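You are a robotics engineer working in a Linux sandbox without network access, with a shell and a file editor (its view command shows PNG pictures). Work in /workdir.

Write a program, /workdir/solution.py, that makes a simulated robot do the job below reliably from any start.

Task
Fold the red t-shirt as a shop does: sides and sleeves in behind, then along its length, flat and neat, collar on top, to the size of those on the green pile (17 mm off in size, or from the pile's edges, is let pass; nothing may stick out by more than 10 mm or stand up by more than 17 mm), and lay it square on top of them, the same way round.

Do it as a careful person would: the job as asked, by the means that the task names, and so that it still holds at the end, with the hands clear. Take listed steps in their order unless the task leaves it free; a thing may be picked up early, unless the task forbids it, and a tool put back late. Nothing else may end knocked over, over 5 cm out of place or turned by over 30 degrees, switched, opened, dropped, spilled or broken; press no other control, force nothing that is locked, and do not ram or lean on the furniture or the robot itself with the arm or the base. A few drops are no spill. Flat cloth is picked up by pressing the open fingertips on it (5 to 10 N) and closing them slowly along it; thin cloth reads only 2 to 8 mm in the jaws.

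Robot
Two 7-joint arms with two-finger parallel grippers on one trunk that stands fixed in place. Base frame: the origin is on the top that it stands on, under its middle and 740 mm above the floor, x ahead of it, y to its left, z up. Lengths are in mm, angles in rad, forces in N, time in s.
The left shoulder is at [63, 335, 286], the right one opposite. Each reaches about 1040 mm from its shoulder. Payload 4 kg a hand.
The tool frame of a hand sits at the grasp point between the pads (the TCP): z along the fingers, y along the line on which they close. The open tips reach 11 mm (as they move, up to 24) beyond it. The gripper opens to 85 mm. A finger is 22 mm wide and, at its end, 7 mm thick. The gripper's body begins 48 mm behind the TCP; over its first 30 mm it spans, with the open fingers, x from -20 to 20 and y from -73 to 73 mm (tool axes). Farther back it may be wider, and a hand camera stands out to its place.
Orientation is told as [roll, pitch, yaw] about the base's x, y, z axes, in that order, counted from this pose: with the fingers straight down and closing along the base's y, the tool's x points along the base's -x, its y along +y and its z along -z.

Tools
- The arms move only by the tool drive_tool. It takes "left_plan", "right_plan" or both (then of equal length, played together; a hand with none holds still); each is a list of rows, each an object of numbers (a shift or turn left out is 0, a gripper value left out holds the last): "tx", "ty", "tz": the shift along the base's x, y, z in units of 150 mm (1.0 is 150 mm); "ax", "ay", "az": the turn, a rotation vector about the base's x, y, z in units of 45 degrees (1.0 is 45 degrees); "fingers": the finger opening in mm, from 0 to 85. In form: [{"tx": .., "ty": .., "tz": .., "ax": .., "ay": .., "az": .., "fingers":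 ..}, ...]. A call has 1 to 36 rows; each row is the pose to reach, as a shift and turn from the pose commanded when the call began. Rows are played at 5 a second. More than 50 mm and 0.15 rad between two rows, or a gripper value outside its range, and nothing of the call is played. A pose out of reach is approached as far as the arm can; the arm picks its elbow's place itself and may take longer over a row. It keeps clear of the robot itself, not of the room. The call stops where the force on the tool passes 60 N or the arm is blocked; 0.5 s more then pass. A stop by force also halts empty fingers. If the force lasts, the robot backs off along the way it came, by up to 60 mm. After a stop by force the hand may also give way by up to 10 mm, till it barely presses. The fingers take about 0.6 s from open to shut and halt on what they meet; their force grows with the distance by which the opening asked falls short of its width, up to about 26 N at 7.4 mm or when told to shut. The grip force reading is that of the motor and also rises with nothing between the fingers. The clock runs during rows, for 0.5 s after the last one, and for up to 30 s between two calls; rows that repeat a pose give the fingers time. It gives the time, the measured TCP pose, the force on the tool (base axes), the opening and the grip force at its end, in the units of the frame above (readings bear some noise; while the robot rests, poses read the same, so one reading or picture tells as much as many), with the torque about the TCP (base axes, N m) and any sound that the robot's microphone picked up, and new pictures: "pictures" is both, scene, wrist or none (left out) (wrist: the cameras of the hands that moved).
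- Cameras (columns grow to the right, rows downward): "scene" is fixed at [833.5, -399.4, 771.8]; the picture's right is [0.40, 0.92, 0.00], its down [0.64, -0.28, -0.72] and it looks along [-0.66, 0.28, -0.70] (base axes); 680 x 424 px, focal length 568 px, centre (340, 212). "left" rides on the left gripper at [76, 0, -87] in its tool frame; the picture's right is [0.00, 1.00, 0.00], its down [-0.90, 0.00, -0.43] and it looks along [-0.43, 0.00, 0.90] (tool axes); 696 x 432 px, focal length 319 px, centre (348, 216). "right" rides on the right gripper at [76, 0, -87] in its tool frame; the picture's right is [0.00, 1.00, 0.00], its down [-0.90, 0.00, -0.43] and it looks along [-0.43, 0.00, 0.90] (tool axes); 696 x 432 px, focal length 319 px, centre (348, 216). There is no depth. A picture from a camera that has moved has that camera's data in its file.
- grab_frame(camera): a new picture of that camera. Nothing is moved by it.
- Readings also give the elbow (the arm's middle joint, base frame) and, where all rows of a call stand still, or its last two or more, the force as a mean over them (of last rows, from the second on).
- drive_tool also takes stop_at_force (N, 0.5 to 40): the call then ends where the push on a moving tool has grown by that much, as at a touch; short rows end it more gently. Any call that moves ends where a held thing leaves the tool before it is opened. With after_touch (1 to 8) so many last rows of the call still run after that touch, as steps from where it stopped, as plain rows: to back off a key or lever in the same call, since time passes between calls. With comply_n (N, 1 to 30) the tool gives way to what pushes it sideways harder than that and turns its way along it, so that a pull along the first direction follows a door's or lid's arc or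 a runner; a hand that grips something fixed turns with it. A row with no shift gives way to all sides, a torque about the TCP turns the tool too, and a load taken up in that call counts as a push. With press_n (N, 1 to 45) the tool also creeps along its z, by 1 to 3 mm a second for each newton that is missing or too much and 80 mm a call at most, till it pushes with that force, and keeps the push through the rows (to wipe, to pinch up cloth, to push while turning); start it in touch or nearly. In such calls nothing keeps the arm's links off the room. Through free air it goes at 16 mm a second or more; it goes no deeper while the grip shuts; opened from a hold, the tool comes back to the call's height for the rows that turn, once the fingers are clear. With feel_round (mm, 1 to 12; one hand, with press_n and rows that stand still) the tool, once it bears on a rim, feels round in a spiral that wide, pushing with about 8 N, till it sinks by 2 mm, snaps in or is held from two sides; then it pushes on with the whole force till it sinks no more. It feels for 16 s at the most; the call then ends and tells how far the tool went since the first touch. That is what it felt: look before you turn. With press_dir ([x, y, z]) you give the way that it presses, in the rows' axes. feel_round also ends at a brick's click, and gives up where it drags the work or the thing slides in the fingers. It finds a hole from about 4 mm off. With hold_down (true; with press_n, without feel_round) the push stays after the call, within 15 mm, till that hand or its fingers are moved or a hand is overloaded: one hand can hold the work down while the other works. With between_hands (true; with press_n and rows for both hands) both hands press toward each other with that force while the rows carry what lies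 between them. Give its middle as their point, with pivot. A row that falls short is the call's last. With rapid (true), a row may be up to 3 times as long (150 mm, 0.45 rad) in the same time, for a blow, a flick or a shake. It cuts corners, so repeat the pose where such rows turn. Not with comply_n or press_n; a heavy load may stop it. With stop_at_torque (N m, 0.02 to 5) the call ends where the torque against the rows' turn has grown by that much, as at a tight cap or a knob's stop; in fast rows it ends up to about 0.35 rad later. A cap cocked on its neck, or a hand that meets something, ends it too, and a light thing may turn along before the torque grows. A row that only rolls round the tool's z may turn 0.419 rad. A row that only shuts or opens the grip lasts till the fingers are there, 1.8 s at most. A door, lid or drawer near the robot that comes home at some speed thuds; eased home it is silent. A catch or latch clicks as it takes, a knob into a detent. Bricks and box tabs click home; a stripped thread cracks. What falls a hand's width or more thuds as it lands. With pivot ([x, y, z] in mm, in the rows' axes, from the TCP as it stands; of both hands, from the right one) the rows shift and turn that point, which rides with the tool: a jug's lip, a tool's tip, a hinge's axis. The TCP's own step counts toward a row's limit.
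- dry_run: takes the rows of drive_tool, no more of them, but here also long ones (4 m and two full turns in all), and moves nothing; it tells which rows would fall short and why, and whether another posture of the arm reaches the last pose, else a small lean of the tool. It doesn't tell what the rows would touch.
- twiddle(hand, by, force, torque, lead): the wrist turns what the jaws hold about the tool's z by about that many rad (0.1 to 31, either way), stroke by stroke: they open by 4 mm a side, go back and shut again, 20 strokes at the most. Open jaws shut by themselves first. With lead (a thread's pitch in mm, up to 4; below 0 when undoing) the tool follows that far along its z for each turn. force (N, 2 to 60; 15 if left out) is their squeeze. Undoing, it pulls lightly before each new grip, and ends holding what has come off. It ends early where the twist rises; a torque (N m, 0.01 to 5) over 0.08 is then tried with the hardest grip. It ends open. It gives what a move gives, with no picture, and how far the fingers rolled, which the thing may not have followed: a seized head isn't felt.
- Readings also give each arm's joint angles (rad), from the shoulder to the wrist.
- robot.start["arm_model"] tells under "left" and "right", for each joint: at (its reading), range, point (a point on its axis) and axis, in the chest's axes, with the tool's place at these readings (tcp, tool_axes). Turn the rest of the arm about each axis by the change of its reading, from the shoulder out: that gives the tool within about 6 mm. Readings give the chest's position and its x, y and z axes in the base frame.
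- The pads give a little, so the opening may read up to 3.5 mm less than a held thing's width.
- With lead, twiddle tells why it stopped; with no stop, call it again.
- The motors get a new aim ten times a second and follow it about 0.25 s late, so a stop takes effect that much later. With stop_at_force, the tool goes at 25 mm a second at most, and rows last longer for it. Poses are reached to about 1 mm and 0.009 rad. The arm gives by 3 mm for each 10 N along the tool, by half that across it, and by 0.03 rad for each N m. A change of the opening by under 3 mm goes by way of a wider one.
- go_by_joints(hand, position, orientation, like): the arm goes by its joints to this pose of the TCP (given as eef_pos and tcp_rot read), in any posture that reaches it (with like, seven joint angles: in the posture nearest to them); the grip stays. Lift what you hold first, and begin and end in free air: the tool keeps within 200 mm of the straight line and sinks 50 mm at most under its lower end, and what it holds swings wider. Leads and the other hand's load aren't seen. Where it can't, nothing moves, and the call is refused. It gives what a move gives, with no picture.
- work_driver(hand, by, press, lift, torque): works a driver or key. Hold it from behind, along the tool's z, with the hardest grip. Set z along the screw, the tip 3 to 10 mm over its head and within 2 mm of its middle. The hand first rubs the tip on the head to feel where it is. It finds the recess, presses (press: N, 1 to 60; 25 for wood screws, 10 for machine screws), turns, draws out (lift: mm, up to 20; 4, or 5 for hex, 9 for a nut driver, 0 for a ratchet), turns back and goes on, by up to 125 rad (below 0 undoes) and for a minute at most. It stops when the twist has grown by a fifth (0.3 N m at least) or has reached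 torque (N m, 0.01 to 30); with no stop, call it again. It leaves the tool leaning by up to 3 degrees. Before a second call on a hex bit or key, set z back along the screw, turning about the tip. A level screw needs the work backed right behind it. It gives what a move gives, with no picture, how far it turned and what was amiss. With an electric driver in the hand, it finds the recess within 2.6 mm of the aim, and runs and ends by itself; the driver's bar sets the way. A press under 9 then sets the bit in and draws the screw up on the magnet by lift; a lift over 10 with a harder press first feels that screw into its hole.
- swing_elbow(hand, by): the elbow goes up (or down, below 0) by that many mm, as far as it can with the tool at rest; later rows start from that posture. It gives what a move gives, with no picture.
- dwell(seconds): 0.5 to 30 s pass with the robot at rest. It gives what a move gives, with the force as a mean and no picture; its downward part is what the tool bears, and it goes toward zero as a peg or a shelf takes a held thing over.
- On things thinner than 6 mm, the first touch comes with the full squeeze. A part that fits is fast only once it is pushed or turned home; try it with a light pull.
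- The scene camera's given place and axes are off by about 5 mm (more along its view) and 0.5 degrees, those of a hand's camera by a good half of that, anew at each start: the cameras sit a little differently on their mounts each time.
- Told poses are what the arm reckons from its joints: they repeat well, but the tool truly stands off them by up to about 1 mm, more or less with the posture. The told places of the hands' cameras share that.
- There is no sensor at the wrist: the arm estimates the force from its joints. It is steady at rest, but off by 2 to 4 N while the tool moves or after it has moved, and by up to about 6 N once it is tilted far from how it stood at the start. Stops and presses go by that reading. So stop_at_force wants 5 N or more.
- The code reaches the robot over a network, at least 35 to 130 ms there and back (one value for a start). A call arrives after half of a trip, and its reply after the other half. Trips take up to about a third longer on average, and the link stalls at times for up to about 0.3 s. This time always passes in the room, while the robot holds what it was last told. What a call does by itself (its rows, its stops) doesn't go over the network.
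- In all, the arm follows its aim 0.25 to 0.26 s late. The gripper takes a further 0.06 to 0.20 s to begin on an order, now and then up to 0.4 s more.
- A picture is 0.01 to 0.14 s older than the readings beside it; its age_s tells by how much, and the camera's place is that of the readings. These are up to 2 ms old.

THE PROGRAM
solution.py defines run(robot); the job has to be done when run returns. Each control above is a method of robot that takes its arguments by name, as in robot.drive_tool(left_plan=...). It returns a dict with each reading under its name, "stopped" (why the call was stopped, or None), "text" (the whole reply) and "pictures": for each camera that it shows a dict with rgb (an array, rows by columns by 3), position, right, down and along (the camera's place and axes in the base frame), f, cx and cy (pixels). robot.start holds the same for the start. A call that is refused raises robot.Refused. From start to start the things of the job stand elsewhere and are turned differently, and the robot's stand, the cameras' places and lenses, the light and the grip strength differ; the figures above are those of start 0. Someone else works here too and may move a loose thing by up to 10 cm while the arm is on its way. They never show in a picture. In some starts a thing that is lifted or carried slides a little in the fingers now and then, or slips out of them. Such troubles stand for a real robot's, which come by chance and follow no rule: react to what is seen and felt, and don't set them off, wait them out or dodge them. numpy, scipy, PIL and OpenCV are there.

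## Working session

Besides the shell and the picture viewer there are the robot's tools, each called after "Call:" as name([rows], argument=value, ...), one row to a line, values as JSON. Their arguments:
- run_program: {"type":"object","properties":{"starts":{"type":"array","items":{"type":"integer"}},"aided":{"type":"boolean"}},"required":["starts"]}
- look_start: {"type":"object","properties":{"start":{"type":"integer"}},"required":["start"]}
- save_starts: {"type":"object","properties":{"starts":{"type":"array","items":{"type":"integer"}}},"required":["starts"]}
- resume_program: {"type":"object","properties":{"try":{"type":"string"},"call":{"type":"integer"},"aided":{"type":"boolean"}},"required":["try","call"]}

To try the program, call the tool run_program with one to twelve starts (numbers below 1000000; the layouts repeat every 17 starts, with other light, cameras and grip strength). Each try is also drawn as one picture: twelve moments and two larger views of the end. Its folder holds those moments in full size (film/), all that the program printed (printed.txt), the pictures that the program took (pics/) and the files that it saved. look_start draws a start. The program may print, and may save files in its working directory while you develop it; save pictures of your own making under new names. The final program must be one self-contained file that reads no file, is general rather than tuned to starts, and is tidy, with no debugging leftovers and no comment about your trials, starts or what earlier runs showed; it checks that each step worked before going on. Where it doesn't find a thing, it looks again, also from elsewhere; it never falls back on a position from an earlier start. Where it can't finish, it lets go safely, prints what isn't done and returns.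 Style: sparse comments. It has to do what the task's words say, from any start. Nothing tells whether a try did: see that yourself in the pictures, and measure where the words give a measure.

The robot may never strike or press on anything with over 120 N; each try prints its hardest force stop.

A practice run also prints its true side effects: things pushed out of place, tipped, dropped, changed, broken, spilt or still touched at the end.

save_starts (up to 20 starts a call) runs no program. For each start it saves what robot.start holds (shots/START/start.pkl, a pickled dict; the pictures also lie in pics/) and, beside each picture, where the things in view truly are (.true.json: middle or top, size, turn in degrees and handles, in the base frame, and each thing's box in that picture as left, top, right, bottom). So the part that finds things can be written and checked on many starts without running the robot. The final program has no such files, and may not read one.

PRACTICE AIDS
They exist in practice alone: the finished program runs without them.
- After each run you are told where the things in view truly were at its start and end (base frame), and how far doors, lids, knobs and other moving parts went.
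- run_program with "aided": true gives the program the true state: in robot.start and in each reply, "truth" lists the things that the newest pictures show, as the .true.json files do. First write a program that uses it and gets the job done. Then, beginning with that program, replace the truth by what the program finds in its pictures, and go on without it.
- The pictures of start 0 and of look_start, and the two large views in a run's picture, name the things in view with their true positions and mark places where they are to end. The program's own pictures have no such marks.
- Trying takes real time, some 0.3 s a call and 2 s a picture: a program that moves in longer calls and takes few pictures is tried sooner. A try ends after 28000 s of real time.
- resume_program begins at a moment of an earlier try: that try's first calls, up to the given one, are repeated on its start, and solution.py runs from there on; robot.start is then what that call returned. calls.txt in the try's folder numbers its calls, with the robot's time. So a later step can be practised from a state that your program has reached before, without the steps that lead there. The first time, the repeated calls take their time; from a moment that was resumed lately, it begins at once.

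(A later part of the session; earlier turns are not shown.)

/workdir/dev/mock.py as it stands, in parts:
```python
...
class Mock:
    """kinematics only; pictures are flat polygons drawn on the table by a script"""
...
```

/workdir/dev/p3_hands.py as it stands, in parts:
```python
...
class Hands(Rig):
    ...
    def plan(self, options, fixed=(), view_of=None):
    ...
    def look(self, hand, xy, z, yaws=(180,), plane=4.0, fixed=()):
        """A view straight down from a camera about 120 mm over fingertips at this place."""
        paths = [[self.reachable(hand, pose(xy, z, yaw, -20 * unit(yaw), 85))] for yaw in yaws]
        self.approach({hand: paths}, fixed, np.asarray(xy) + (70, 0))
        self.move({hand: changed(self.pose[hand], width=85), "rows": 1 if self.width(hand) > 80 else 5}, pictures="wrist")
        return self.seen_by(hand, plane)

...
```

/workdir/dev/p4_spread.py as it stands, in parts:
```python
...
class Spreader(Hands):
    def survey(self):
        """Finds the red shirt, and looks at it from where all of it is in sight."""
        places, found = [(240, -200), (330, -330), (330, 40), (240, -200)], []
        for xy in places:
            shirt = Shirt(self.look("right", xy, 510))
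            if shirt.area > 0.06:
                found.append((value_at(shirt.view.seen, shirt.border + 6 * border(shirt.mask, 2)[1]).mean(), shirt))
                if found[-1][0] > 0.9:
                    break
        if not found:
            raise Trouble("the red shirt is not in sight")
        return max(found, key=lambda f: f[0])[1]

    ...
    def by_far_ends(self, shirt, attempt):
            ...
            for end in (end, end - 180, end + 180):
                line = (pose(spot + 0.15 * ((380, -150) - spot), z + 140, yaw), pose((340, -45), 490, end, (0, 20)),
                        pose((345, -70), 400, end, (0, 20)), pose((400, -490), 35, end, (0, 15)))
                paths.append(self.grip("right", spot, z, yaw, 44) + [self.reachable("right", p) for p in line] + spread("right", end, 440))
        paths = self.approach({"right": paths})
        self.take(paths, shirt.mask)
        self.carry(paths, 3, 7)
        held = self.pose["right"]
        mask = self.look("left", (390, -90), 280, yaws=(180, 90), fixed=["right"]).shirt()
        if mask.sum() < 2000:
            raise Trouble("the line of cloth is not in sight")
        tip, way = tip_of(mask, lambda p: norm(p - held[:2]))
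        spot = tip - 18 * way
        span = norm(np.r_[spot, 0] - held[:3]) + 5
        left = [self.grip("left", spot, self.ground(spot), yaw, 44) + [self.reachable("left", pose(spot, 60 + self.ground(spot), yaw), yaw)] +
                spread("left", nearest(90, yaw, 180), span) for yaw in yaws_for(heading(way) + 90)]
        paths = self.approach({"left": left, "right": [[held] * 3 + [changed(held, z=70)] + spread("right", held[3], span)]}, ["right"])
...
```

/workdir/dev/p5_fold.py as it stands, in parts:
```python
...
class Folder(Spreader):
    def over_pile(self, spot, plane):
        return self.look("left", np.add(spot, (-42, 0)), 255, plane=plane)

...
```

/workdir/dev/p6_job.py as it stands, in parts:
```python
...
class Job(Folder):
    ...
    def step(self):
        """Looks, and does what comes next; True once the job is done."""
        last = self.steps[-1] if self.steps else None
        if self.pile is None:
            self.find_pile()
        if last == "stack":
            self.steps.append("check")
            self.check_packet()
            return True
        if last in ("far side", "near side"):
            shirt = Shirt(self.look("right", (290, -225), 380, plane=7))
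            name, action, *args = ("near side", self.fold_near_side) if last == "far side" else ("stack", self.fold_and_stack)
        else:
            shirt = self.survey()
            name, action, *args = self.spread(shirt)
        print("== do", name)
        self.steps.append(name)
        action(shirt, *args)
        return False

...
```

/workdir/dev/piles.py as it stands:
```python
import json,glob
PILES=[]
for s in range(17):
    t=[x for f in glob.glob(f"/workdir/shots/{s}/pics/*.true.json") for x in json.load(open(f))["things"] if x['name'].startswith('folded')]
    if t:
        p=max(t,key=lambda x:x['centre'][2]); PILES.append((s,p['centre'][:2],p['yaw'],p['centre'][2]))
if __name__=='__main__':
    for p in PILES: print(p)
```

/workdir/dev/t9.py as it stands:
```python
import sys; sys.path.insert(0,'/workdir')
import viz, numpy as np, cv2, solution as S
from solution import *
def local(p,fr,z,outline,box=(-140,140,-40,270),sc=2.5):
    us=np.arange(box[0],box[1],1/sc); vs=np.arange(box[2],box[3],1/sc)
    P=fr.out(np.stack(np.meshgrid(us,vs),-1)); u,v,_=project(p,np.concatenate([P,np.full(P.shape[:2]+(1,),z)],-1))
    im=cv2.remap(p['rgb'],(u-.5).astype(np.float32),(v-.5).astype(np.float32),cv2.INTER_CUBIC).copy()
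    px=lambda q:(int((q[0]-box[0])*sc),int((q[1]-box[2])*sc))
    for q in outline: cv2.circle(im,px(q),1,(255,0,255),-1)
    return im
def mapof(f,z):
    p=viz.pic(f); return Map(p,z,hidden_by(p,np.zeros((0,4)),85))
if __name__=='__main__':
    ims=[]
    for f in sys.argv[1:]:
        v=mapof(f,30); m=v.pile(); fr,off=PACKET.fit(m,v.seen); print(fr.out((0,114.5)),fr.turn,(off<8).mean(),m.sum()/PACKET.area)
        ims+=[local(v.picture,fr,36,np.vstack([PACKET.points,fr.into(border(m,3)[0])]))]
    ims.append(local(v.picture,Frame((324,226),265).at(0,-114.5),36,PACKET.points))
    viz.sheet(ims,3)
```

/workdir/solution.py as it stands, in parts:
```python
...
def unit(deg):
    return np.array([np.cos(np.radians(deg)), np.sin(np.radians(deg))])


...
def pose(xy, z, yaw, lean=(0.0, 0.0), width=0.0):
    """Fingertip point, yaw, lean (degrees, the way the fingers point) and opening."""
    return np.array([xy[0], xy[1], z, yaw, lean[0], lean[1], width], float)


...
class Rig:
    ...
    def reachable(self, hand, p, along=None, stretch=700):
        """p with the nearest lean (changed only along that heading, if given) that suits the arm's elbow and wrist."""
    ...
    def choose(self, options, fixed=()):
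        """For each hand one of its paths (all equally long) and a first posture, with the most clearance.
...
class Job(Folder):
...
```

```bash
cd /workdir/dev; cat mock.py; cat > t11.py <<'E'
from mock import *
import solution as S, diag
from solution import *
np.set_printoptions(precision=1,suppress=True,linewidth=200)
g=S.Job(Mock(0)); g.var={}
for xy in [(268,200),(226,183),(226,130),(260,270),(335,180),(290,260),(258,60),(188,280)]:
  for z in (255,300):
    for yaws in ((180,),(150,),(120,),(90,),(210,)):
        paths=[[g.reachable('left',pose(xy,z,y,-20*unit(y),85))] for y in yaws]
        c=g.choose({'left':paths})[0]
        print(xy,z,yaws,paths[0][0][4:6],'%.0f'%c,end=' ')
        if yaws==(180,): diag.why(g,{'left':paths},S)
        else: print()
E
python t11.py
```

```text
import pickle, json, numpy as np, sys, cv2
sys.path.insert(0, "/workdir")
from kin import *
class Refused(Exception): pass
class Mock:
    """kinematics only; pictures are flat polygons drawn on the table by a script"""
    Refused = Refused
    def __init__(self, s, scene=None):
        self.s = s; self.scene = scene; self.npic = 0
        self.start = pickle.load(open(f"/workdir/shots/{s}/start.pkl", "rb"))
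        self.truth = self.start["truth"] = json.load(open(f"/workdir/shots/{s}/pics/000_scene.true.json"))["things"]
        self.arm = {h: Arm(self.start, h) for h in ("left", "right")}
        self.q = {h: np.array(self.start[h + "_joint angles"]) for h in self.arm}
        self.cmd = {h: self.arm[h].fk(self.q[h])[:2] for h in self.arm}
        self.t = 0; self.w = {h: 85 for h in self.arm}; self.opens = 0
    def cam(self, h):
        x, R, _, _ = self.arm[h].fk(self.q[h])
        return dict(position=x + R @ [76, 0, -87], right=R @ [0, 1, 0], down=R @ [-.9024, 0, -.4308], along=R @ [-.4308, 0, .9024], f=318.8, cx=348., cy=216.)
    def reply(self, cams=()):
        r = dict(self.start); r["time"] = self.t; r["text"] = ""
        for h in self.arm:
            x, R, P, A = self.arm[h].fk(self.q[h])
            r[h + "_eef_pos"] = x; r[h + "_tcp_rot"] = Rot.from_matrix(R @ R0).as_euler("xyz"); r[h + "_joint angles"] = self.q[h].tolist(); r[h+"_width"]=max(3.5,self.w[h])
            if P[3, 1] > 372 or P[5, 1] > 385: print("   !! WALL", h, P[3], P[5])
        r["pictures"] = {}
        for c in cams:
            p = self.cam(c); p["rgb"] = self.scene(self, p); r["pictures"][c] = p
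        r["truth"] = self.truth
        return r
    def drive_tool(self, left_plan=None, right_plan=None, rapid=False, pictures=None, **kw):
        for h, plan in (("left", left_plan), ("right", right_plan)):
            if not plan: continue
            assert len(plan) <= 36
            p0, Ra = self.cmd[h]; pl, Rl = p0, Ra
            for i, row in enumerate(plan):
                p = p0 + 150 * np.array([row.get(k, 0) for k in ("tx", "ty", "tz")])
                R = Rot.from_rotvec(np.pi / 4 * np.array([row.get(k, 0) for k in ("ax", "ay", "az")])).as_matrix() @ Ra
                k = 3 if rapid else 1
                assert np.linalg.norm(p - pl) <= 50 * k and np.linalg.norm(Rot.from_matrix(R @ Rl.T).as_rotvec()) <= .15 * k, (h, i, p - pl)
                pl, Rl = p, R
                self.q[h], e, f = self.arm[h].ik(p, R, self.q[h])
                w = row.get("fingers", self.w[h])
                if self.w[h] == 0 and w > 0: self.opens += 1
                self.w[h] = w
                if e > 2 or f > .02: print("   !! short", h, i, p, round(e), round(f, 2), np.round(self.q[h], 2).tolist())
                P = self.arm[h].fk(self.q[h])[2]
                if P[3, 1] > 372 or P[5, 1] > 385: print("   !! WALL", h, P[3], P[5])
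            self.cmd[h] = p, R
        self.t += .6 + .2 * len(left_plan or right_plan)
        return self.reply([h for h, p in (("left", left_plan), ("right", right_plan)) if p] if pictures else ())
    def go_by_joints(self, hand, position, orientation, like):
        R = Rot.from_euler("xyz", orientation).as_matrix() @ R0
        q, e, f = self.arm[hand].ik(np.array(position), R, like)
        self.t += 1.2 + 1.5 * np.abs(q - self.q[hand]).max(); self.q[hand] = q; self.cmd[hand] = np.array(position), R
        return self.reply()
    def grab_frame(self, camera): self.t += .1; return self.reply([camera])
    def dwell(self, seconds): self.t += seconds; return self.reply()
def draw(p, polys):
    im = np.full((432, 696, 3), 150, np.uint8)
    for poly, z, col in polys:
        v = np.c_[poly, np.full(len(poly), z)] - p["position"]; d = np.maximum(v @ p["along"], 1)
        uv = np.c_[p["cx"] + p["f"] * (v @ p["right"]) / d, p["cy"] + p["f"] * (v @ p["down"]) / d]
        cv2.fillPoly(im, [np.clip(uv, -1e4, 1e4).round().astype(np.int32)], col)
    return im
(268, 200) 255 (180,) [20. -0.] -13     left 0 yaw 180>180 ['-80 wall@0.0', '-124 wall@0.0', '-14 wall@0.0', '-142 wall@0.0', '-13 back@0.0']
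(268, 200) 255 (150,) [ 17.3 -10. ] 2 
(268, 200) 255 (120,) [ 10.  -17.3] 56 
(268, 200) 255 (90,) [ -0. -20.] 58 
(268, 200) 255 (210,) [17.3 10. ] 23 
(268, 200) 300 (180,) [20. -0.] -19     left 0 yaw 180>180 ['-92 wall@0.0', '-135 wall@0.0', '-28 wall@0.0', '-152 wall@0.0', '-19 back@0.0']
(268, 200) 300 (150,) [ 17.3 -10. ] -8 
(268, 200) 300 (120,) [ 10.  -17.3] 43 
(268, 200) 300 (90,) [ -0. -20.] 58 
(268, 200) 300 (210,) [17.3 10. ] 12 
(226, 183) 255 (180,) [20. -0.] -17     left 0 yaw 180>180 ['-101 wall@0.0', '-119 wall@0.0', '-58 wall@0.0', '-109 wall@0.0', '-17 back@0.0']
(226, 183) 255 (150,) [15.3 -8. ] -35 
(226, 183) 255 (120,) [  8.  -17.3] 39 
(226, 183) 255 (90,) [ -0. -20.] 55 
(226, 183) 255 (210,) [17.3 10. ] 5 
(226, 183) 300 (180,) [20. -0.] -19     left 0 yaw 180>180 ['-115 wall@0.0', '-132 wall@0.0', '-72 wall@0.0', '-122 wall@0.0', '-19 back@0.0']
(226, 183) 300 (150,) [15.3 -8. ] -39 
(226, 183) 300 (120,) [  8.  -17.3] 29 
(226, 183) 300 (90,) [ -0. -20.] 39 
(226, 183) 300 (210,) [17.3 10. ] 5 
(226, 130) 255 (180,) [20. -0.] 1     left 0 yaw 180>180 ['-48 wall@0.0', '-59 wall@0.0', '-15 wall@0.0', '-50 wall@0.0', '1 back@0.0']
(226, 130) 255 (150,) [ 17.3 -10. ] -18 
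(226, 130) 255 (120,) [ 10.  -17.3] 6 
(226, 130) 255 (90,) [ -0. -20.] 59 
(226, 130) 255 (210,) [17.3 10. ] 42 
(226, 130) 300 (180,) [20. -0.] 1     left 0 yaw 180>180 ['-65 wall@0.0', '-75 wall@0.0', '-32 wall@0.0', '-65 wall@0.0', '1 back@0.0']
(226, 130) 300 (150,) [ 17.3 -10. ] -21 
(226, 130) 300 (120,) [ 10.  -17.3] -5 
(226, 130) 300 (90,) [ -0. -20.] 45 
(226, 130) 300 (210,) [17.3 10. ] 23 
(260, 270) 255 (180,) [16. -0.] 6     left 0 yaw 180>180 ['-61 wall@0.0', '-137 wall@0.0', '-8 back@0.0', '-192 wall@0.0', '-17 back@0.0']
(260, 270) 255 (150,) [13.3 -8. ] 36 
(260, 270) 255 (120,) [ 10.  -17.3] 3 
(260, 270) 255 (90,) [ -0. -20.] -12 
(260, 270) 255 (210,) [17.3 10. ] -6 
(260, 270) 300 (180,) [16. -0.] -1     left 0 yaw 180>180 ['-66 wall@0.0', '-141 wall@0.0', '-17 back@0.0', '-195 wall@0.0', '-24 back@0.0']
(260, 270) 300 (150,) [13.3 -8. ] 25 
(260, 270) 300 (120,) [ 10.  -17.3] 3 
(260, 270) 300 (90,) [ -0. -20.] -12 
(260, 270) 300 (210,) [17.3 10. ] -19 
(335, 180) 255 (180,) [20. -0.] 56     left 0 yaw 180>180 ['-18 wall@0.0', '-80 wall@0.0', '56 wall@0.0', '-110 wall@0.0', '45 back@0.0']
(335, 180) 255 (150,) [ 17.3 -10. ] 67 
(335, 180) 255 (120,) [ 10.  -17.3] 82 
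(335, 180) 255 (90,) [ -0. -20.] 77 
(335, 180) 255 (210,) [17.3 10. ] 73 
(335, 180) 300 (180,) [20. -0.] 43     left 0 yaw 180>180 ['-30 wall@0.0', '-89 wall@0.0', '43 wall@0.0', '-124 wall@0.0', '36 back@0.0']
(335, 180) 300 (150,) [ 17.3 -10. ] 56 
(335, 180) 300 (120,) [ 10.  -17.3] 79 
(335, 180) 300 (90,) [ -0. -20.] 78 
(335, 180) 300 (210,) [17.3 10. ] 63 
(290, 260) 255 (180,) [20. -0.] 11     left 0 yaw 180>180 ['-58 wall@0.0', '-132 wall@0.0', '6 back@0.0', '-185 wall@0.0', '-7 back@0.0']
(290, 260) 255 (150,) [ 17.3 -10. ] 49 
(290, 260) 255 (120,) [ 10.  -17.3] 13 
(290, 260) 255 (90,) [ -0. -20.] -2 
(290, 260) 255 (210,) [17.3 10. ] 28 
(290, 260) 300 (180,) [20. -0.] 3     left 0 yaw 180>180 ['-65 wall@0.0', '-138 wall@0.0', '-5 back@0.0', '-189 wall@0.0', '-16 back@0.0']
(290, 260) 300 (150,) [ 17.3 -10. ] 37 
(290, 260) 300 (120,) [ 10.  -17.3] 13 
(290, 260) 300 (90,) [ -0. -20.] -2 
(290, 260) 300 (210,) [17.3 10. ] 15 
(258, 60) 255 (180,) [20. -0.] 64     left 0 yaw 180>180 ['29 wall@0.0', '13 wall@0.0', '64 wall@0.0', '17 wall@0.0', '26 back@0.0']
(258, 60) 255 (150,) [ 17.3 -10. ] 30 
(258, 60) 255 (120,) [ 10.  -17.3] 44 
(258, 60) 255 (90,) [ -0. -20.] 71 
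(258, 60) 255 (210,) [17.3 10. ] 74 
(258, 60) 300 (180,) [20. -0.] 44     left 0 yaw 180>180 ['12 wall@0.0', '-1 wall@0.0', '44 wall@0.0', '2 wall@0.0', '28 back@0.0']
(258, 60) 300 (150,) [ 17.3 -10. ] 17 
(258, 60) 300 (120,) [ 10.  -17.3] 29 
(258, 60) 300 (90,) [ -0. -20.] 65 
(258, 60) 300 (210,) [17.3 10. ] 66 
(188, 280) 255 (180,) [6. 8.] -19     left 0 yaw 180>180 ['-94 wall@0.0', '-150 wall@0.0', '-19 wall@0.0', '-180 wall@0.0', '-29 back@0.0']
(188, 280) 255 (150,) [ 1.3 -4. ] 21 
(188, 280) 255 (120,) [ -2.  -13.3] 15 
(188, 280) 255 (90,) [ -4. -18.] -11 
(188, 280) 255 (210,) [ 9.3 16. ] -17 
(188, 280) 300 (180,) [6. 8.] -27     left 0 yaw 180>180 ['-102 wall@0.0', '-156 wall@0.0', '-27 wall@0.0', '-184 wall@0.0', '-34 back@0.0']
(188, 280) 300 (150,) [ 1.3 -4. ] 31 
(188, 280) 300 (120,) [ -2.  -13.3] 13 
(188, 280) 300 (90,) [ -4. -18.] -11 
(188, 280) 300 (210,) [ 9.3 16. ] -20 
```

```bash
cd /workdir/dev; python - <<'E'
import re
def sub(f,a,b):
    s=open(f).read(); assert a in s,(f,a); open(f,'w').write(s.replace(a,b))
sub('p3_hands.py','''        """A view straight down from a camera about 120 mm over fingertips at this place."""
        paths = [[self.reachable(hand, pose(xy, z, yaw, -20 * unit(yaw), 85))] for yaw in yaws]
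        self.approach({hand: paths}, fixed, np.asarray(xy) + (70, 0))''','''        """A view straight down from the hand's camera at this place and height."""
        paths = [[self.reachable(hand, pose(xy + 34 * unit(yaw), z - 130, yaw, -20 * unit(yaw), 85))] for yaw in yaws]
        self.approach({hand: paths}, fixed, np.add(xy, (35, 0)))''')
sub('p4_spread.py','[(240, -200), (330, -330), (330, 40), (240, -200)]','[(275, -200), (365, -330), (365, 40), (275, -200)]')
sub('p4_spread.py','self.look("right", xy, 510)','self.look("right", xy, 640)')
sub('p4_spread.py','self.look("left", (390, -90), 280,','self.look("left", (424, -90), 410,')
sub('p5_fold.py','self.look("left", np.add(spot, (-42, 0)), 255, plane=plane)','self.look("left", spot, 385, (90, 105, 120, 135, 150, 165, 180), plane)')
sub('p6_job.py','self.look("right", (290, -225), 380, plane=7)','self.look("right", (324, -225), 510, plane=7)')
E
./build.sh "{}" $(cat parts)
cat > t11.py <<'E'
from mock import *
import solution as S, diag
from solution import *
from piles import PILES
np.set_printoptions(precision=1,suppress=True,linewidth=200)
class Stop(Exception): pass
class G(S.Job):
    var={}
    def approach(self,o,*a):
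        c,p,_=self.plan(o,*a); print('  clear %.0f'%c, {h:v[0] for h,v in p.items()})
        raise Stop
g=G(Mock(0))
def T(f,*a,**k):
    try: f(*a,**k)
    except Stop: pass
for xy in [(310, 200), (300, 60), (230, 280), (330, -200)]+[p[1] for p in PILES]: T(g.over_pile,xy,30)
for xy in [(275, -200), (365, -330), (365, 40)]: T(g.look,'right',xy,640)
T(g.look,"right", (324, -225), 510)
E
python t11.py
```

```text
  clear 44 {'left': array([293. , 229.4, 255. , 120. ,  10. , -17.3,  85. ])}
  clear 83 {'left': array([300.,  94., 255.,  90.,  -0., -20.,  85.])}
  clear 35 {'left': array([200.6, 297. , 255. , 150. ,   3.3,  -4. ,  85. ])}
  clear 114 {'left': array([ 330., -166.,  255.,   90.,   -0.,  -20.,   85.])}
  clear 47 {'left': array([272.6, 268. , 255. , 150. ,  15.3, -10. ,  85. ])}
  clear 37 {'left': array([296.6, 278. , 255. , 150. ,  17.3, -10. ,  85. ])}
  clear 89 {'left': array([326., 165., 255.,  90.,  -0., -20.,  85.])}
  clear 83 {'left': array([328., 175., 255.,  90.,  -0., -20.,  85.])}
  clear 43 {'left': array([375., 215., 255.,  90.,  -0., -20.,  85.])}
  clear 41 {'left': array([268., 217., 255.,  90.,  -0., -20.,  85.])}
  clear 49 {'left': array([286. , 224.4, 255. , 120. ,  10. , -17.3,  85. ])}
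  clear 41 {'left': array([300. , 250. , 255. , 135. ,  14.1, -14.1,  85. ])}
  clear 39 {'left': array([305. , 234.4, 255. , 120. ,  10. , -17.3,  85. ])}
  clear 41 {'left': array([271.6, 285. , 255. , 150. ,  15.3,  -8. ,  85. ])}
  clear 45 {'left': array([249. , 246. , 255. , 135. ,  10.1, -14.1,  85. ])}
  clear 75 {'left': array([377., 183., 255.,  90.,  -0., -20.,  85.])}
  clear 51 {'left': array([284. , 240. , 255. , 135. ,  14.1, -14.1,  85. ])}
  clear 91 {'left': array([329., 163., 255.,  90.,  -0., -20.,  85.])}
  clear 54 {'left': array([312.2, 279.8, 255. , 165. ,  19.3,  -5.2,  85. ])}
  clear 61 {'right': array([ 241., -200.,  510.,  180.,   20.,    2.,   85.])}
  clear 54 {'right': array([ 331., -330.,  510.,  180.,   20.,   -0.,   85.])}
  clear 65 {'right': array([331.,  40., 510., 180.,  20.,   2.,  85.])}
  clear 67 {'right': array([ 290., -225.,  380.,  180.,   20.,   -0.,   85.])}
```

Call:
run_program(starts=[0,1,2,3,4,5,6,7,8,9,10,11], aided=true)

```text
start 0: the program ran to its end; ended at 459 s after 104 calls; force stops 0; side effects: none; picture: runs/022_start0/film.png
truly, at the start (base frame, mm): red t-shirt middle [263.0, -137.0, 26.0], its own corners (two of the hem, then the upper outer ends) [[244.0, -138.0, 1.0], [298.0, -177.0, 1.0], [333.0, -201.0, 5.0], [173.0, -97.0, 1.0]], the middle of its top edge [310.0, -242.0, 1.0], 24% lying open; folded t-shirt middle [302.0, 251.0, 31.0], turned 65.0 degrees; folded t-shirt middle [293.0, 246.0, 10.0], turned 63.0 degrees
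truly, at the end (base frame, mm): red t-shirt middle [305.0, 254.0, 57.0], its own corners (two of the hem, then the upper outer ends) [[238.0, 229.0, 44.0], [257.0, 318.0, 49.0], [244.0, 288.0, 49.0], [254.0, 275.0, 47.0]], the middle of its top edge [194.0, 319.0, 40.0], 32% lying open; folded t-shirt middle [302.0, 251.0, 31.0], turned 65.0 degrees; folded t-shirt middle [293.0, 246.0, 10.0], turned 63.0 degrees; battery cover middle [147.0, -550.0, 16.0], turned 180.0 degrees

start 1: the program ran to its end; ended at 626 s after 147 calls; force stops 0; side effects: none; picture: runs/022_start1/film.png
truly, at the start (base frame, mm): red t-shirt middle [262.0, -129.0, 26.0], its own corners (two of the hem, then the upper outer ends) [[243.0, -129.0, 1.0], [296.0, -170.0, 1.0], [330.0, -195.0, 5.0], [173.0, -86.0, 1.0]], the middle of its top edge [306.0, -235.0, 1.0], 24% lying open; folded t-shirt middle [326.0, 261.0, 31.0], turned 100.0 degrees; folded t-shirt middle [315.0, 249.0, 10.0], turned 98.0 degrees
truly, at the end (base frame, mm): red t-shirt middle [289.0, -172.0, 13.0], its own corners (two of the hem, then the upper outer ends) [[343.0, -277.0, 2.0], [212.0, -426.0, 11.0], [230.0, -84.0, 1.0], [183.0, 29.0, 13.0]], the middle of its top edge [431.0, -37.0, 6.0], 46% lying open; battery cover middle [147.0, -550.0, 16.0], turned 180.0 degrees; battery middle [26.0, -550.0, 21.0], turned 90.0 degrees; folded t-shirt middle [326.0, 261.0, 31.0], turned 100.0 degrees; folded t-shirt middle [315.0, 249.0, 10.0], turned 98.0 degrees; battery rest middle [-8.0, -550.0, 6.0], turned 90.0 degrees; battery middle [-42.0, -550.0, 21.0], turned 90.0 degrees

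start 2: the program ran to its end; ended at 170 s after 51 calls; force stops 0; side effects: none; picture: runs/022_start2/film.png
truly, at the start (base frame, mm): red t-shirt middle [228.0, -146.0, 26.0], its own corners (two of the hem, then the upper outer ends) [[209.0, -142.0, 1.0], [251.0, -194.0, 1.0], [277.0, -227.0, 5.0], [152.0, -82.0, 1.0]], the middle of its top edge [244.0, -260.0, 1.0], 24% lying open
truly, at the end (base frame, mm): red t-shirt middle [327.0, -216.0, 8.0], its own corners (two of the hem, then the upper outer ends) [[376.0, -178.0, 2.0], [230.0, 38.0, 4.0], [516.0, -116.0, -36.0], [240.0, -406.0, 3.0]], the middle of its top edge [424.0, -344.0, 2.0], 64% lying open; folded t-shirt middle [314.0, 271.0, 31.0], turned 80.0 degrees; folded t-shirt middle [304.0, 273.0, 10.0], turned 77.0 degrees

start 3: the program ran to its end; ended at 482 s after 109 calls; force stops 0; side effects: none; picture: runs/022_start3/film.png
truly, at the start (base frame, mm): red t-shirt middle [243.0, -129.0, 26.0], its own corners (two of the hem, then the upper outer ends) [[224.0, -130.0, 1.0], [278.0, -169.0, 1.0], [313.0, -193.0, 5.0], [153.0, -89.0, 1.0]], the middle of its top edge [290.0, -234.0, 1.0], 24% lying open; folded t-shirt middle [326.0, 131.0, 31.0], turned 91.0 degrees; folded t-shirt middle [316.0, 127.0, 10.0], turned 89.0 degrees
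truly, at the end (base frame, mm): red t-shirt middle [332.0, 131.0, 55.0], its own corners (two of the hem, then the upper outer ends) [[255.0, 76.0, 45.0], [259.0, 202.0, 44.0], [258.0, 107.0, 60.0], [291.0, 140.0, 48.0]], the middle of its top edge [208.0, 137.0, 42.0], 30% lying open; folded t-shirt middle [326.0, 131.0, 31.0], turned 91.0 degrees; folded t-shirt middle [316.0, 127.0, 10.0], turned 89.0 degrees; battery cover middle [147.0, -550.0, 16.0], turned 180.0 degrees

start 4: the program ran to its end; ended at 447 s after 101 calls; force stops 0; side effects: none; picture: runs/022_start4/film.png
truly, at the start (base frame, mm): red t-shirt middle [257.0, -45.0, 26.0], its own corners (two of the hem, then the upper outer ends) [[240.0, -37.0, 1.0], [272.0, -96.0, 1.0], [292.0, -133.0, 5.0], [194.0, 31.0, 1.0]], the middle of its top edge [253.0, -160.0, 1.0], 24% lying open; folded t-shirt middle [328.0, 141.0, 31.0], turned 73.0 degrees; folded t-shirt middle [319.0, 139.0, 10.0], turned 70.0 degrees
truly, at the end (base frame, mm): red t-shirt middle [333.0, 143.0, 57.0], its own corners (two of the hem, then the upper outer ends) [[234.0, 105.0, 45.0], [284.0, 229.0, 48.0], [268.0, 147.0, 57.0], [296.0, 170.0, 50.0]], the middle of its top edge [224.0, 186.0, 43.0], 30% lying open; folded t-shirt middle [328.0, 143.0, 31.0], turned 73.0 degrees; folded t-shirt middle [319.0, 142.0, 10.0], turned 70.0 degrees; battery cover middle [147.0, -550.0, 16.0], turned 180.0 degrees

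start 5: the program ran to its end; ended at 616 s after 144 calls; force stops 0; side effects: none; picture: runs/022_start5/film.png
truly, at the start (base frame, mm): red t-shirt middle [342.0, -136.0, 26.0], its own corners (two of the hem, then the upper outer ends) [[328.0, -123.0, 1.0], [336.0, -190.0, 1.0], [342.0, -231.0, 5.0], [310.0, -43.0, 1.0]], the middle of its top edge [297.0, -242.0, 1.0], 24% lying open
truly, at the end (base frame, mm): red t-shirt middle [301.0, 263.0, 56.0], its own corners (two of the hem, then the upper outer ends) [[231.0, 277.0, 50.0], [294.0, 374.0, 38.0], [243.0, 327.0, 43.0], [265.0, 281.0, 63.0]], the middle of its top edge [196.0, 310.0, 43.0], 30% lying open; folded t-shirt middle [289.0, 258.0, 31.0], turned 60.0 degrees; folded t-shirt middle [280.0, 255.0, 10.0], turned 57.0 degrees; battery cover middle [147.0, -550.0, 16.0], turned 180.0 degrees

start 6: the program ran to its end; ended at 311 s after 76 calls; force stops 0; side effects: none; picture: runs/022_start6/film.png
truly, at the start (base frame, mm): red t-shirt middle [349.0, -46.0, 26.0], its own corners (two of the hem, then the upper outer ends) [[330.0, -45.0, 1.0], [380.0, -90.0, 1.0], [412.0, -117.0, 5.0], [264.0, 4.0, 1.0]], the middle of its top edge [384.0, -155.0, 1.0], 24% lying open; folded t-shirt middle [375.0, 181.0, 31.0], turned 66.0 degrees; folded t-shirt middle [366.0, 176.0, 10.0], turned 63.0 degrees; battery cover middle [197.0, -550.0, 16.0], turned 180.0 degrees
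truly, at the end (base frame, mm): red t-shirt middle [383.0, 179.0, 58.0], its own corners (two of the hem, then the upper outer ends) [[302.0, 151.0, 48.0], [351.0, 267.0, 55.0], [309.0, 186.0, 62.0], [333.0, 210.0, 55.0]], the middle of its top edge [281.0, 231.0, 44.0], 30% lying open; folded t-shirt middle [366.0, 176.0, 10.0], turned 63.0 degrees; battery cover middle [197.0, -550.0, 16.0], turned 180.0 degrees

start 7: the program ran to its end; ended at 444 s after 101 calls; force stops 0; side effects: none; picture: runs/022_start7/film.png
truly, at the start (base frame, mm): red t-shirt middle [233.0, -70.0, 26.0], its own corners (two of the hem, then the upper outer ends) [[214.0, -71.0, 1.0], [268.0, -110.0, 1.0], [303.0, -134.0, 5.0], [143.0, -30.0, 1.0]], the middle of its top edge [280.0, -175.0, 1.0], 24% lying open; folded t-shirt middle [268.0, 183.0, 31.0], turned 74.0 degrees; folded t-shirt middle [258.0, 182.0, 10.0], turned 71.0 degrees; battery cover middle [147.0, -550.0, 16.0], turned 180.0 degrees
truly, at the end (base frame, mm): red t-shirt middle [273.0, 183.0, 56.0], its own corners (two of the hem, then the upper outer ends) [[185.0, 168.0, 48.0], [248.0, 266.0, 56.0], [200.0, 206.0, 46.0], [218.0, 203.0, 46.0]], the middle of its top edge [156.0, 211.0, 41.0], 30% lying open; folded t-shirt middle [268.0, 183.0, 31.0], turned 74.0 degrees; folded t-shirt middle [258.0, 182.0, 10.0], turned 71.0 degrees; battery cover middle [147.0, -550.0, 16.0], turned 180.0 degrees

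start 8: the program ran to its end; ended at 176 s after 51 calls; force stops 0; side effects: none; picture: runs/022_start8/film.png
truly, at the start (base frame, mm): red t-shirt middle [317.0, -62.0, 26.0], its own corners (two of the hem, then the upper outer ends) [[300.0, -54.0, 1.0], [331.0, -113.0, 1.0], [352.0, -150.0, 5.0], [255.0, 15.0, 1.0]], the middle of its top edge [313.0, -177.0, 1.0], 24% lying open; folded t-shirt middle [303.0, 195.0, 31.0], turned 104.0 degrees; battery cover middle [147.0, -550.0, 16.0], turned 180.0 degrees; folded t-shirt middle [293.0, 182.0, 10.0], turned 101.0 degrees
truly, at the end (base frame, mm): red t-shirt middle [295.0, -238.0, 7.0], its own corners (two of the hem, then the upper outer ends) [[201.0, -9.0, 24.0], [442.0, -85.0, 2.0], [506.0, -381.0, 1.0], [165.0, -277.0, 9.0]], the middle of its top edge [255.0, -439.0, 4.0], 83% lying open; folded t-shirt middle [303.0, 195.0, 31.0], turned 104.0 degrees; folded t-shirt middle [293.0, 182.0, 10.0], turned 101.0 degrees

start 9: the program ran to its end; ended at 503 s after 116 calls; force stops 0; side effects: none; picture: runs/022_start9/film.png
truly, at the start (base frame, mm): red t-shirt middle [282.0, -39.0, 26.0], its own corners (two of the hem, then the upper outer ends) [[265.0, -30.0, 1.0], [291.0, -92.0, 1.0], [308.0, -130.0, 5.0], [226.0, 42.0, 1.0]], the middle of its top edge [267.0, -153.0, 1.0], 24% lying open; folded t-shirt middle [324.0, 226.0, 31.0], turned 85.0 degrees; folded t-shirt middle [314.0, 228.0, 10.0], turned 82.0 degrees
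truly, at the end (base frame, mm): red t-shirt middle [332.0, -272.0, 6.0], its own corners (two of the hem, then the upper outer ends) [[409.0, -19.0, 11.0], [132.0, -157.0, 9.0], [218.0, -426.0, 17.0], [515.0, -308.0, -63.0]], the middle of its top edge [362.0, -449.0, 12.0], 76% lying open; folded t-shirt middle [324.0, 226.0, 31.0], turned 85.0 degrees; folded t-shirt middle [314.0, 228.0, 10.0], turned 82.0 degrees

start 10: the program ran to its end; ended at 618 s after 147 calls; force stops 0; side effects: none; picture: runs/022_start10/film.png
truly, at the start (base frame, mm): red t-shirt middle [345.0, -89.0, 26.0], its own corners (two of the hem, then the upper outer ends) [[330.0, -78.0, 1.0], [347.0, -142.0, 1.0], [359.0, -183.0, 5.0], [301.0, 0.0, 1.0]], the middle of its top edge [315.0, -200.0, 1.0], 24% lying open; folded t-shirt middle [322.0, 205.0, 31.0], turned 110.0 degrees; folded t-shirt middle [313.0, 195.0, 10.0], turned 108.0 degrees
truly, at the end (base frame, mm): red t-shirt middle [295.0, -214.0, 8.0], its own corners (two of the hem, then the upper outer ends) [[221.0, 58.0, 4.0], [379.0, -151.0, 2.0], [237.0, -397.0, 24.0], [489.0, -138.0, 3.0]], the middle of its top edge [361.0, -365.0, 2.0], 58% lying open; battery cover middle [147.0, -550.0, 16.0], turned 180.0 degrees; folded t-shirt middle [322.0, 205.0, 31.0], turned 110.0 degrees; folded t-shirt middle [313.0, 195.0, 10.0], turned 108.0 degrees; battery middle [26.0, -550.0, 21.0], turned 90.0 degrees; battery rest middle [-8.0, -550.0, 6.0], turned 90.0 degrees; battery middle [-42.0, -550.0, 21.0], turned 90.0 degrees

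start 11: the program ran to its end; ended at 660 s after 148 calls; force stops 0; side effects: none; picture: runs/022_start11/film.png
truly, at the start (base frame, mm): red t-shirt middle [273.0, -79.0, 26.0], its own corners (two of the hem, then the upper outer ends) [[256.0, -71.0, 1.0], [288.0, -130.0, 1.0], [308.0, -167.0, 5.0], [210.0, -3.0, 1.0]], the middle of its top edge [270.0, -194.0, 1.0], 24% lying open; folded t-shirt middle [301.0, 268.0, 31.0], turned 117.0 degrees; folded t-shirt middle [295.0, 263.0, 10.0], turned 115.0 degrees; battery cover middle [147.0, -550.0, 16.0], turned 180.0 degrees
truly, at the end (base frame, mm): red t-shirt middle [352.0, -254.0, 7.0], its own corners (two of the hem, then the upper outer ends) [[412.0, -24.0, 2.0], [202.0, -38.0, 11.0], [205.0, -374.0, 3.0], [345.0, -372.0, 1.0]], the middle of its top edge [387.0, -446.0, 2.0], 70% lying open; folded t-shirt middle [301.0, 268.0, 31.0], turned 117.0 degrees; folded t-shirt middle [295.0, 263.0, 10.0], turned 115.0 degrees; battery cover middle [147.0, -550.0, 16.0], turned 180.0 degrees
```

```bash
cd /workdir/runs; cat > ../dev/steps.sh <<'E'
#!/bin/bash
for d in $(ls -d /workdir/runs/$1_* | sort -V); do echo "--- $(basename $d)"; grep -E "^(== |area|edge|widths|sides|packet|Trace|.*Error|.*STOPPED|.*!!)" $d/log.txt | cut -c1-${2:-170} | sed 's/== do /> /' | uniq -c | sed 's/^ *1 //' ; done
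E
chmod +x ../dev/steps.sh; ../dev/steps.sh 022 | grep -v "^area" | awk '/^---/{printf "\n%s: ",$0;next}{printf "%s; ",$0}' | cut -c1-1200
```

```text
--- 022_start0: > ends; > shoulders; > hem; > shoulders; > hem; > shoulders; > far side; > near side; edge [ 390.1 -455.5] 3.3 bent 4.5 aside 3.1 length 437 neck 0.72 [430.6 431.  430.9 435.2 436.6]; sides [-158.9 -158.1 -157.4 -156.6 -156.9 -156.1 -156.2]; > stack; edge [ 398.4 -456.3] 3.8 bent 1.6 aside -3.2 length 437 neck 0.88 [436.2 436.8 432.9 433.  433.7]; widths [[183.  185.9 183.2 181.2 180.4 181.1 177.8 173.7 177.7 178.1 177.1 177.1 177. ]]; packet edges [-24.  -13.7  13.1  -6.6] size [226.9 242. ] turn 4.0 worst 41.7 green 0; == end True ['ends', 'shoulders', 'hem', 'shoulders', 'hem', 'shoulders', 'far side', 'near side', 'stack', 'check']; 
--- 022_start1: > ends; > hem; > shoulders; > far side; > near side; edge [ 388.3 -459.7] 3.5 bent 6.1 aside -2.4 length 440 neck 1.00 [437.4 436.9 435.7 437.3 437.9]; sides [-159.  -158.7 -157.9 -156.1 -155.3 -154.6 -152.6]; > stack; edge [ 393.8 -457.8] 2.9 bent 3.8 aside -8.2 length 436 neck 1.00 [432.1 433.1 433.2 435.5 436. ]; widths [[176.1 169.5 168.2 166.3 164.7 165.6 168.2 171.1 174.1 177.  179.8 184.1 187.5]]; == trouble the strip is not as wide as it should be; > ends; > ends; #82 drive t347.6 r1313 | r [326, -120, 445] F[-1, -1, 0] w0.0/4 STOPPED stopped in row 15 (right hand): the held thing left the tool; the commanded pose is now the measur; == trouble a move fell short: stopped in row 15 (right hand): the held thing left the tool; the commanded pose is now the measured one;       2 > ends; == trouble the shirt is no longer where it was seen; > ends; > ends; > ends; == trouble out of reach; > ends; == end False ['ends', 'hem', 'shoulders', 'far side', 'near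 side', 'stack', 'trouble', 'ends', 'ends', 'trouble', 'ends', 'ends', 'trouble', 'ends', 'ends', 'ends', 'trou; 
--- 022_start2: > ends; > shoulders; == trouble too little cloth in the left hand; > shoulders; == trouble out of reach; > shoulders; == trouble out of reach; > shoulders; == trouble out of reach; > shoulders; == trouble out of reach; > shoulders; == trouble out of reach; > shoulders; == trouble out of reach; > shoulders; == trouble out of reach; > shoulders; == trouble out of reach; > shoulders; == trouble out of reach; > shoulders; == trouble out of reach; > shoulders; == trouble out of reach; > shoulders; == trouble out of reach; == end False ['ends', 'shoulders', 'trouble', 'shoulders', 'trouble', 'shoulders', 'trouble', 'shoulders', 'trouble', 'shoulders', 'trouble', 'shoulders', 'trouble', 'sho; 
--- 022_start3: > ends; > ends; == trouble too little cloth in the right hand; > ends; > shoulders; > hem; > shoulders; > far side; > near side; edge [ 388.1 -459.3] 3.4 bent 3.5 aside 6.1 length 437 neck 1.00 [433.6 432.9 432.6 436.8 436.2]; sides [-155.4 -156.3 -155.7 -155.8 -156.2 -156.7 -157.6]; > stack; edge [ 393.5 -454.6] 4.6 bent 2.5 aside 2.6 length 435 neck 1.00 [434.  434.  432.9 434.8 433.9]; widths [[175.5 172.7 169.9 169.  169.6 169.2 169.3 170.1 170.7 171.2 171.  171.4 172.2]]; packet edges [-9.6 -9.8  6.9 -5.5] size [205.  232.2] turn -1.2 worst 13.7 green 0; == end True ['ends', 'ends', 'trouble', 'ends', 'shoulders', 'hem', 'shoulders', 'far side', 'near side', 'stack', 'check']; 
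--- 022_start4: > ends; > ends; > shoulders; > hem; > shoulders; > far side; > near side; edge [ 390.5 -458.6] 3.3 bent 2.6 aside -8.3 length 434 neck 1.00 [433.8 432.8 431.7 433.3 433.6]; sides [-144.3 -148.5 -151.5 -153.4 -154.  -155.3 -157.2]; > stack; edge [ 396.6 -454. ] 3.8 bent 0.7 aside -10.8 length 433 neck 1.00 [433.2 433.4 429.3 431.6 431.7]; widths [[184.6 180.8 178.9 176.1 175.1 175.5 177.1 177.8 178.2 178.5 178.7 177.6 177.1]]; packet edges [-15.7  -8.1  11.    1.1] size [216.1 243.7] turn 2.8 worst 29.6 green 0; == end True ['ends', 'ends', 'shoulders', 'hem', 'shoulders', 'far side', 'near side', 'stack', 'check']; 
--- 022_start5: > ends; > shoulders; > ends; > ends; > shoulders; > hem; > shoulders; > hem; > shoulders; > far side; > near side; edge [ 393.4 -459.5] 4.1 bent 3.0 aside -3.3 length 438 neck 1.00 [437.  435.4 434.8 437.8 436.2]; sides [-157.4 -153.6 -153.1 -151.9 -150.3 -149.1 -146.5]; > stack; edge [ 395.6 -462.6] 4.0 bent 1.0 aside -1.9 length 446 neck 1.00 [442.9 446.4 444.  444.  444.1]; widths [[177.2 177.2 175.6 174.3 174.3 173.3 174.  175.1 176.  176.2 176.5 177.7 179.4]]; packet edges [-20.4   0.7  -3.1  -2.3] size [206.7 226.9] turn 0.5 worst 19.8 green 0; == end True ['ends', 'shoulders', 'ends', 'ends', 'shoulders', 'hem', 'shoulders', 'hem', 'shoulders', 'far side', 'near side', 'stack', 'check']; 
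--- 022_start6: > ends; > hem; > shoulders; > far side; > near side; edge [ 394.7 -455.9] 3.2 bent 2.1 aside -2.2 length 445 neck 1.00 [438.8 438.5 439.2 441.1 443.7]; sides [-162.8 -163.2 -163.5 -162.8 -162.7 -162.4 -161.7]; > stack; edge [ 398.7 -451.8] 3.1 bent 1.7 aside -6.1 length 442 neck 1.00 [441.8 440.6 437.1 438.8 440.4]; widths [[173.3 177.6 177.5 176.  175.8 177.1 177.9 178.5 179.7 180.5 180.9 181.8 182.8]]; packet edges [-16.9  -1.2   9.4   0.1] size [216.1 233.1] turn 1.4 worst 24.2 green 0; == end True ['ends', 'hem', 'shoulders', 'far side', 'near side', 'stack', 'check']; 
--- 022_start7: > ends; > ends; > shoulders; > hem; > shoulders; > far side; > near side; edge [ 393.1 -457.8] 3.8 bent 4.5 aside 4.2 length 439 neck 1.00 [428.9 429.7 430.2 439.  434.4]; sides [-157.  -158.7 -159.2 -159.2 -158.5 -157.4 -155.8]; > stack; edge [ 399.6 -457.5] 4.2 bent 2.6 aside 0.6 length 439 neck 1.00 [432.3 435.3 433.3 437.7 435.5]; widths [[191.  187.7 181.7 179.5 178.2 177.5 177.5 176.9 177.  177.3 178.2 179.6 181.4]]; packet edges [-9.1 -1.   6.1 -3.3] size [204.7 228.7] turn 1.0 worst 17.9 green 0; == end True ['ends', 'ends', 'shoulders', 'hem', 'shoulders', 'far side', 'near side', 'stack', 'check']; 
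--- 022_start8: > ends; > shoulders; > shoulders; == trouble out of reach; > shoulders; == trouble out of reach; > shoulders; == trouble out of reach; > shoulders; == trouble out of reach; > shoulders; == trouble out of reach; > shoulders; == trouble out of reach; > shoulders; == trouble out of reach; > shoulders; == trouble out of reach; > shoulders; == trouble out of reach; > shoulders; == trouble out of reach; > shoulders; == trouble out of reach; > shoulders; == trouble out of reach; == end False ['ends', 'shoulders', 'shoulders', 'trouble', 'shoulders', 'trouble', 'shoulders', 'trouble', 'shoulders', 'trouble', 'shoulders', 'trouble', 'shoulders', 't; 
--- 022_start9: > ends; > ends; > ends; > shoulders; > far side; > near side; edge [ 389.1 -457.5] 3.3 bent 5.8 aside 4.5 length 436 neck 1.00 [429.6 429.9 430.1 433.4 435.8]; sides [-160.  -160.5 -161.  -162.1 -162.9 -163.1 -163.6]; > stack; edge [ 391.7 -452.6] 3.4 bent 5.8 aside 4.1 length 433 neck 1.00 [427.8 431.3 431.7 430.3 431.9]; widths [[174.7 169.1 163.4 160.3 158.3 157.9 159.8 162.5 165.9 169.5 172.4 178.8 181.7]]; == trouble the strip is not as wide as it should be; > ends; > shoulders; > shoulders; == trouble out of reach; > shoulders; == trouble out of reach; > ends; == trouble the shirt is no longer where it was seen; > shoulders; == trouble out of reach; > shoulders; == trouble out of reach; == end False ['ends', 'ends', 'ends', 'shoulders', 'far side', 'near side', 'stack', 'trouble', 'ends', 'shoulders', 'shoulders', 'trouble', 'shoulders', 'trouble', 'ends; 
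--- 022_start10: > ends; > shoulders; > hem; #36 drive t155.3 r516 | l [435, -182, 227] F[-2, -1, -1] w2.8/5 | r [153, -245, 244] F[1, -1, -1] w2.8/3 !! right hand out of reach, approached as far as the arm can: row; == trouble a move fell short: None; > ends; == trouble out of reach; > ends; > shoulders; > hem; > shoulders; > far side; > near side; edge [ 394.9 -454.9] 3.8 bent 2.7 aside 8.2 length 433 neck 1.00 [429.9 429.1 428.8 429.8 431. ]; sides [-154.  -155.2 -155.5 -155.3 -155.3 -155.2 -152.8]; > stack; edge [ 407.1 -454.1] 5.0 bent 3.9 aside 5.3 length 432 neck 1.00 [430.1 429.9 428.4 430.7 431.6]; widths [[188.5 180.7 170.9 166.1 162.2 158.7 159.2 162.8 165.5 169.  171.4 175.1 176.7]]; == trouble the strip is not as wide as it should be; > ends; > shoulders; > ends; == end False ['ends', 'shoulders', 'hem', 'trouble', 'ends', 'trouble', 'ends', 'shoulders', 'hem', 'shoulders', 'far side', 'near side', 'stack', 'trouble', 'ends', 'sho; 
--- 022_start11: > ends; > shoulders; > ends; > shoulders; > hem; > shoulders; == trouble no way for the left arm: it found no way there; nothing moved; > shoulders; > far side; > near side; edge [ 388.3 -455.9] 2.4 bent 2.0 aside -0.1 length 430 neck 1.00 [426.1 425.7 426.1 427.1 430.4]; sides [-159.1 -158.2 -158.  -157.8 -157.1 -156.7 -157. ]; > stack; edge [ 384.8 -456.1] 1.6 bent 1.3 aside 2.3 length 432 neck 1.00 [427.2 429.3 426.4 429.1 431.5]; widths [[168.4 166.1 165.1 166.3 167.  169.7 172.  173.1 174.  174.3 174.4 173.3 169.1]]; == trouble the strip is not as wide as it should be; > ends; > ends; > shoulders; > far side; == end False ['ends', 'shoulders', 'ends', 'shoulders', 'hem', 'shoulders', 'trouble', 'shoulders', 'far side', 'near side', 'stack', 'trouble', 'ends', 'ends', 'shoulder; 
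```

```bash
cd /workdir/runs; ls 022_start0 022_start0/film; ls 022_start0/pics | tail -8; cat ../dev/mont.py ../dev/t10.py ../dev/tops.py
```

```text
022_start0:
calls.txt
film
film.png
log.txt
pics
printed.txt
solution.py

022_start0/film:
00_0s.png
01_19s.png
02_49s.png
03_78s.png
04_103s.png
05_131s.png
06_173s.png
07_222s.png
08_264s.png
09_314s.png
10_397s.png
11_459s.png
130_right.json
130_right.png
133_left.json
133_left.png
133_right.json
133_right.png
139_left.json
139_left.png
import sys
from PIL import Image, ImageDraw
def mont(files, out, cols=2, scale=1.0):
    ims=[Image.open(f).convert('RGB') for f in files]
    w=int(max(i.width for i in ims)*scale); h=int(max(i.height for i in ims)*scale)
    rows=(len(ims)+cols-1)//cols
    W=Image.new('RGB',(w*cols,h*rows))
    for k,(i,f) in enumerate(zip(ims,files)):
        i=i.resize((int(i.width*scale),int(i.height*scale)),Image.LANCZOS)
        ImageDraw.Draw(i).text((3,3),f.split('/')[-1],fill=(255,255,0))
        W.paste(i,(w*(k%cols),h*(k//cols)))
    W.save(out)
if __name__=='__main__':
    mont(sys.argv[3:],'/tmp/m.png',int(sys.argv[1]),float(sys.argv[2]))
import sys,glob,pickle; sys.path.insert(0,'/workdir')
import viz, numpy as np, cv2, solution as S
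from solution import *
from t9 import mapof
fs=[f for d in sys.argv[1:] for f in sorted(glob.glob(d+'/pics/*right.png')) if viz.load(f)['position'][2]>600 and viz.load(f)['along'][2]<-.97]
ims=[]
for k,f in enumerate(fs):
    sh=Shirt(mapof(f,4))
    im,px=viz.top(f,z=4,box=(20,560,-520,80),scale=.45,grid=0)
    im[:14]=0
    if sh.area>.3:
        whole,off=sh.fit(1.0); top,toff=sh.fit(0.1+TOP+NECK); hem,hoff=sh.fit(0.1+HEM)
        for fr,part,col in ((top,TOP,(0,255,255)),(hem,HEM,(0,0,255))):
            for q in fr.out(SHIRT.points[part]): cv2.circle(im,px(q),1,col,-1)
        print(k,f[11:19]+f[-14:-10],"a%.2f all %.2f body %.2f neck %.2f top %.2f hem %.2f/%.2f dT %.0f dH %.0f up %d"%(sh.area,share(off,U>-1,10),share(off,~SLEEVES,10),share(toff,NECK,7),share(toff,TOP,12),share(hoff,HEM,12),share(hoff,V>430,10),nearest(top.turn-whole.turn,0),nearest(hem.turn-whole.turn,0),sh.face_up))
    cv2.putText(im,"%d %s"%(k,f[11:19]),(2,11),0,.4,(255,255,0),1); ims.append(im)
viz.sheet(ims,8)
import sys,glob; sys.path.insert(0,'/workdir/dev')
from viz import *
def downs(d,zmin=380):
    return [f for f in sorted(glob.glob(d+'/pics/*t.png')) if load(f)['position'][2]>zmin and load(f)['along'][2]<-.97 and '000_' not in f]
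if __name__=='__main__':
    cols,scale=int(sys.argv[1]),float(sys.argv[2])
    sheet([top(f,z=8,scale=scale,box=(40,540,-500,40) if load(f)['position'][1]<0 else (100,540,-20,450))[0] for d in sys.argv[3:] for f in downs(d)],cols)
```

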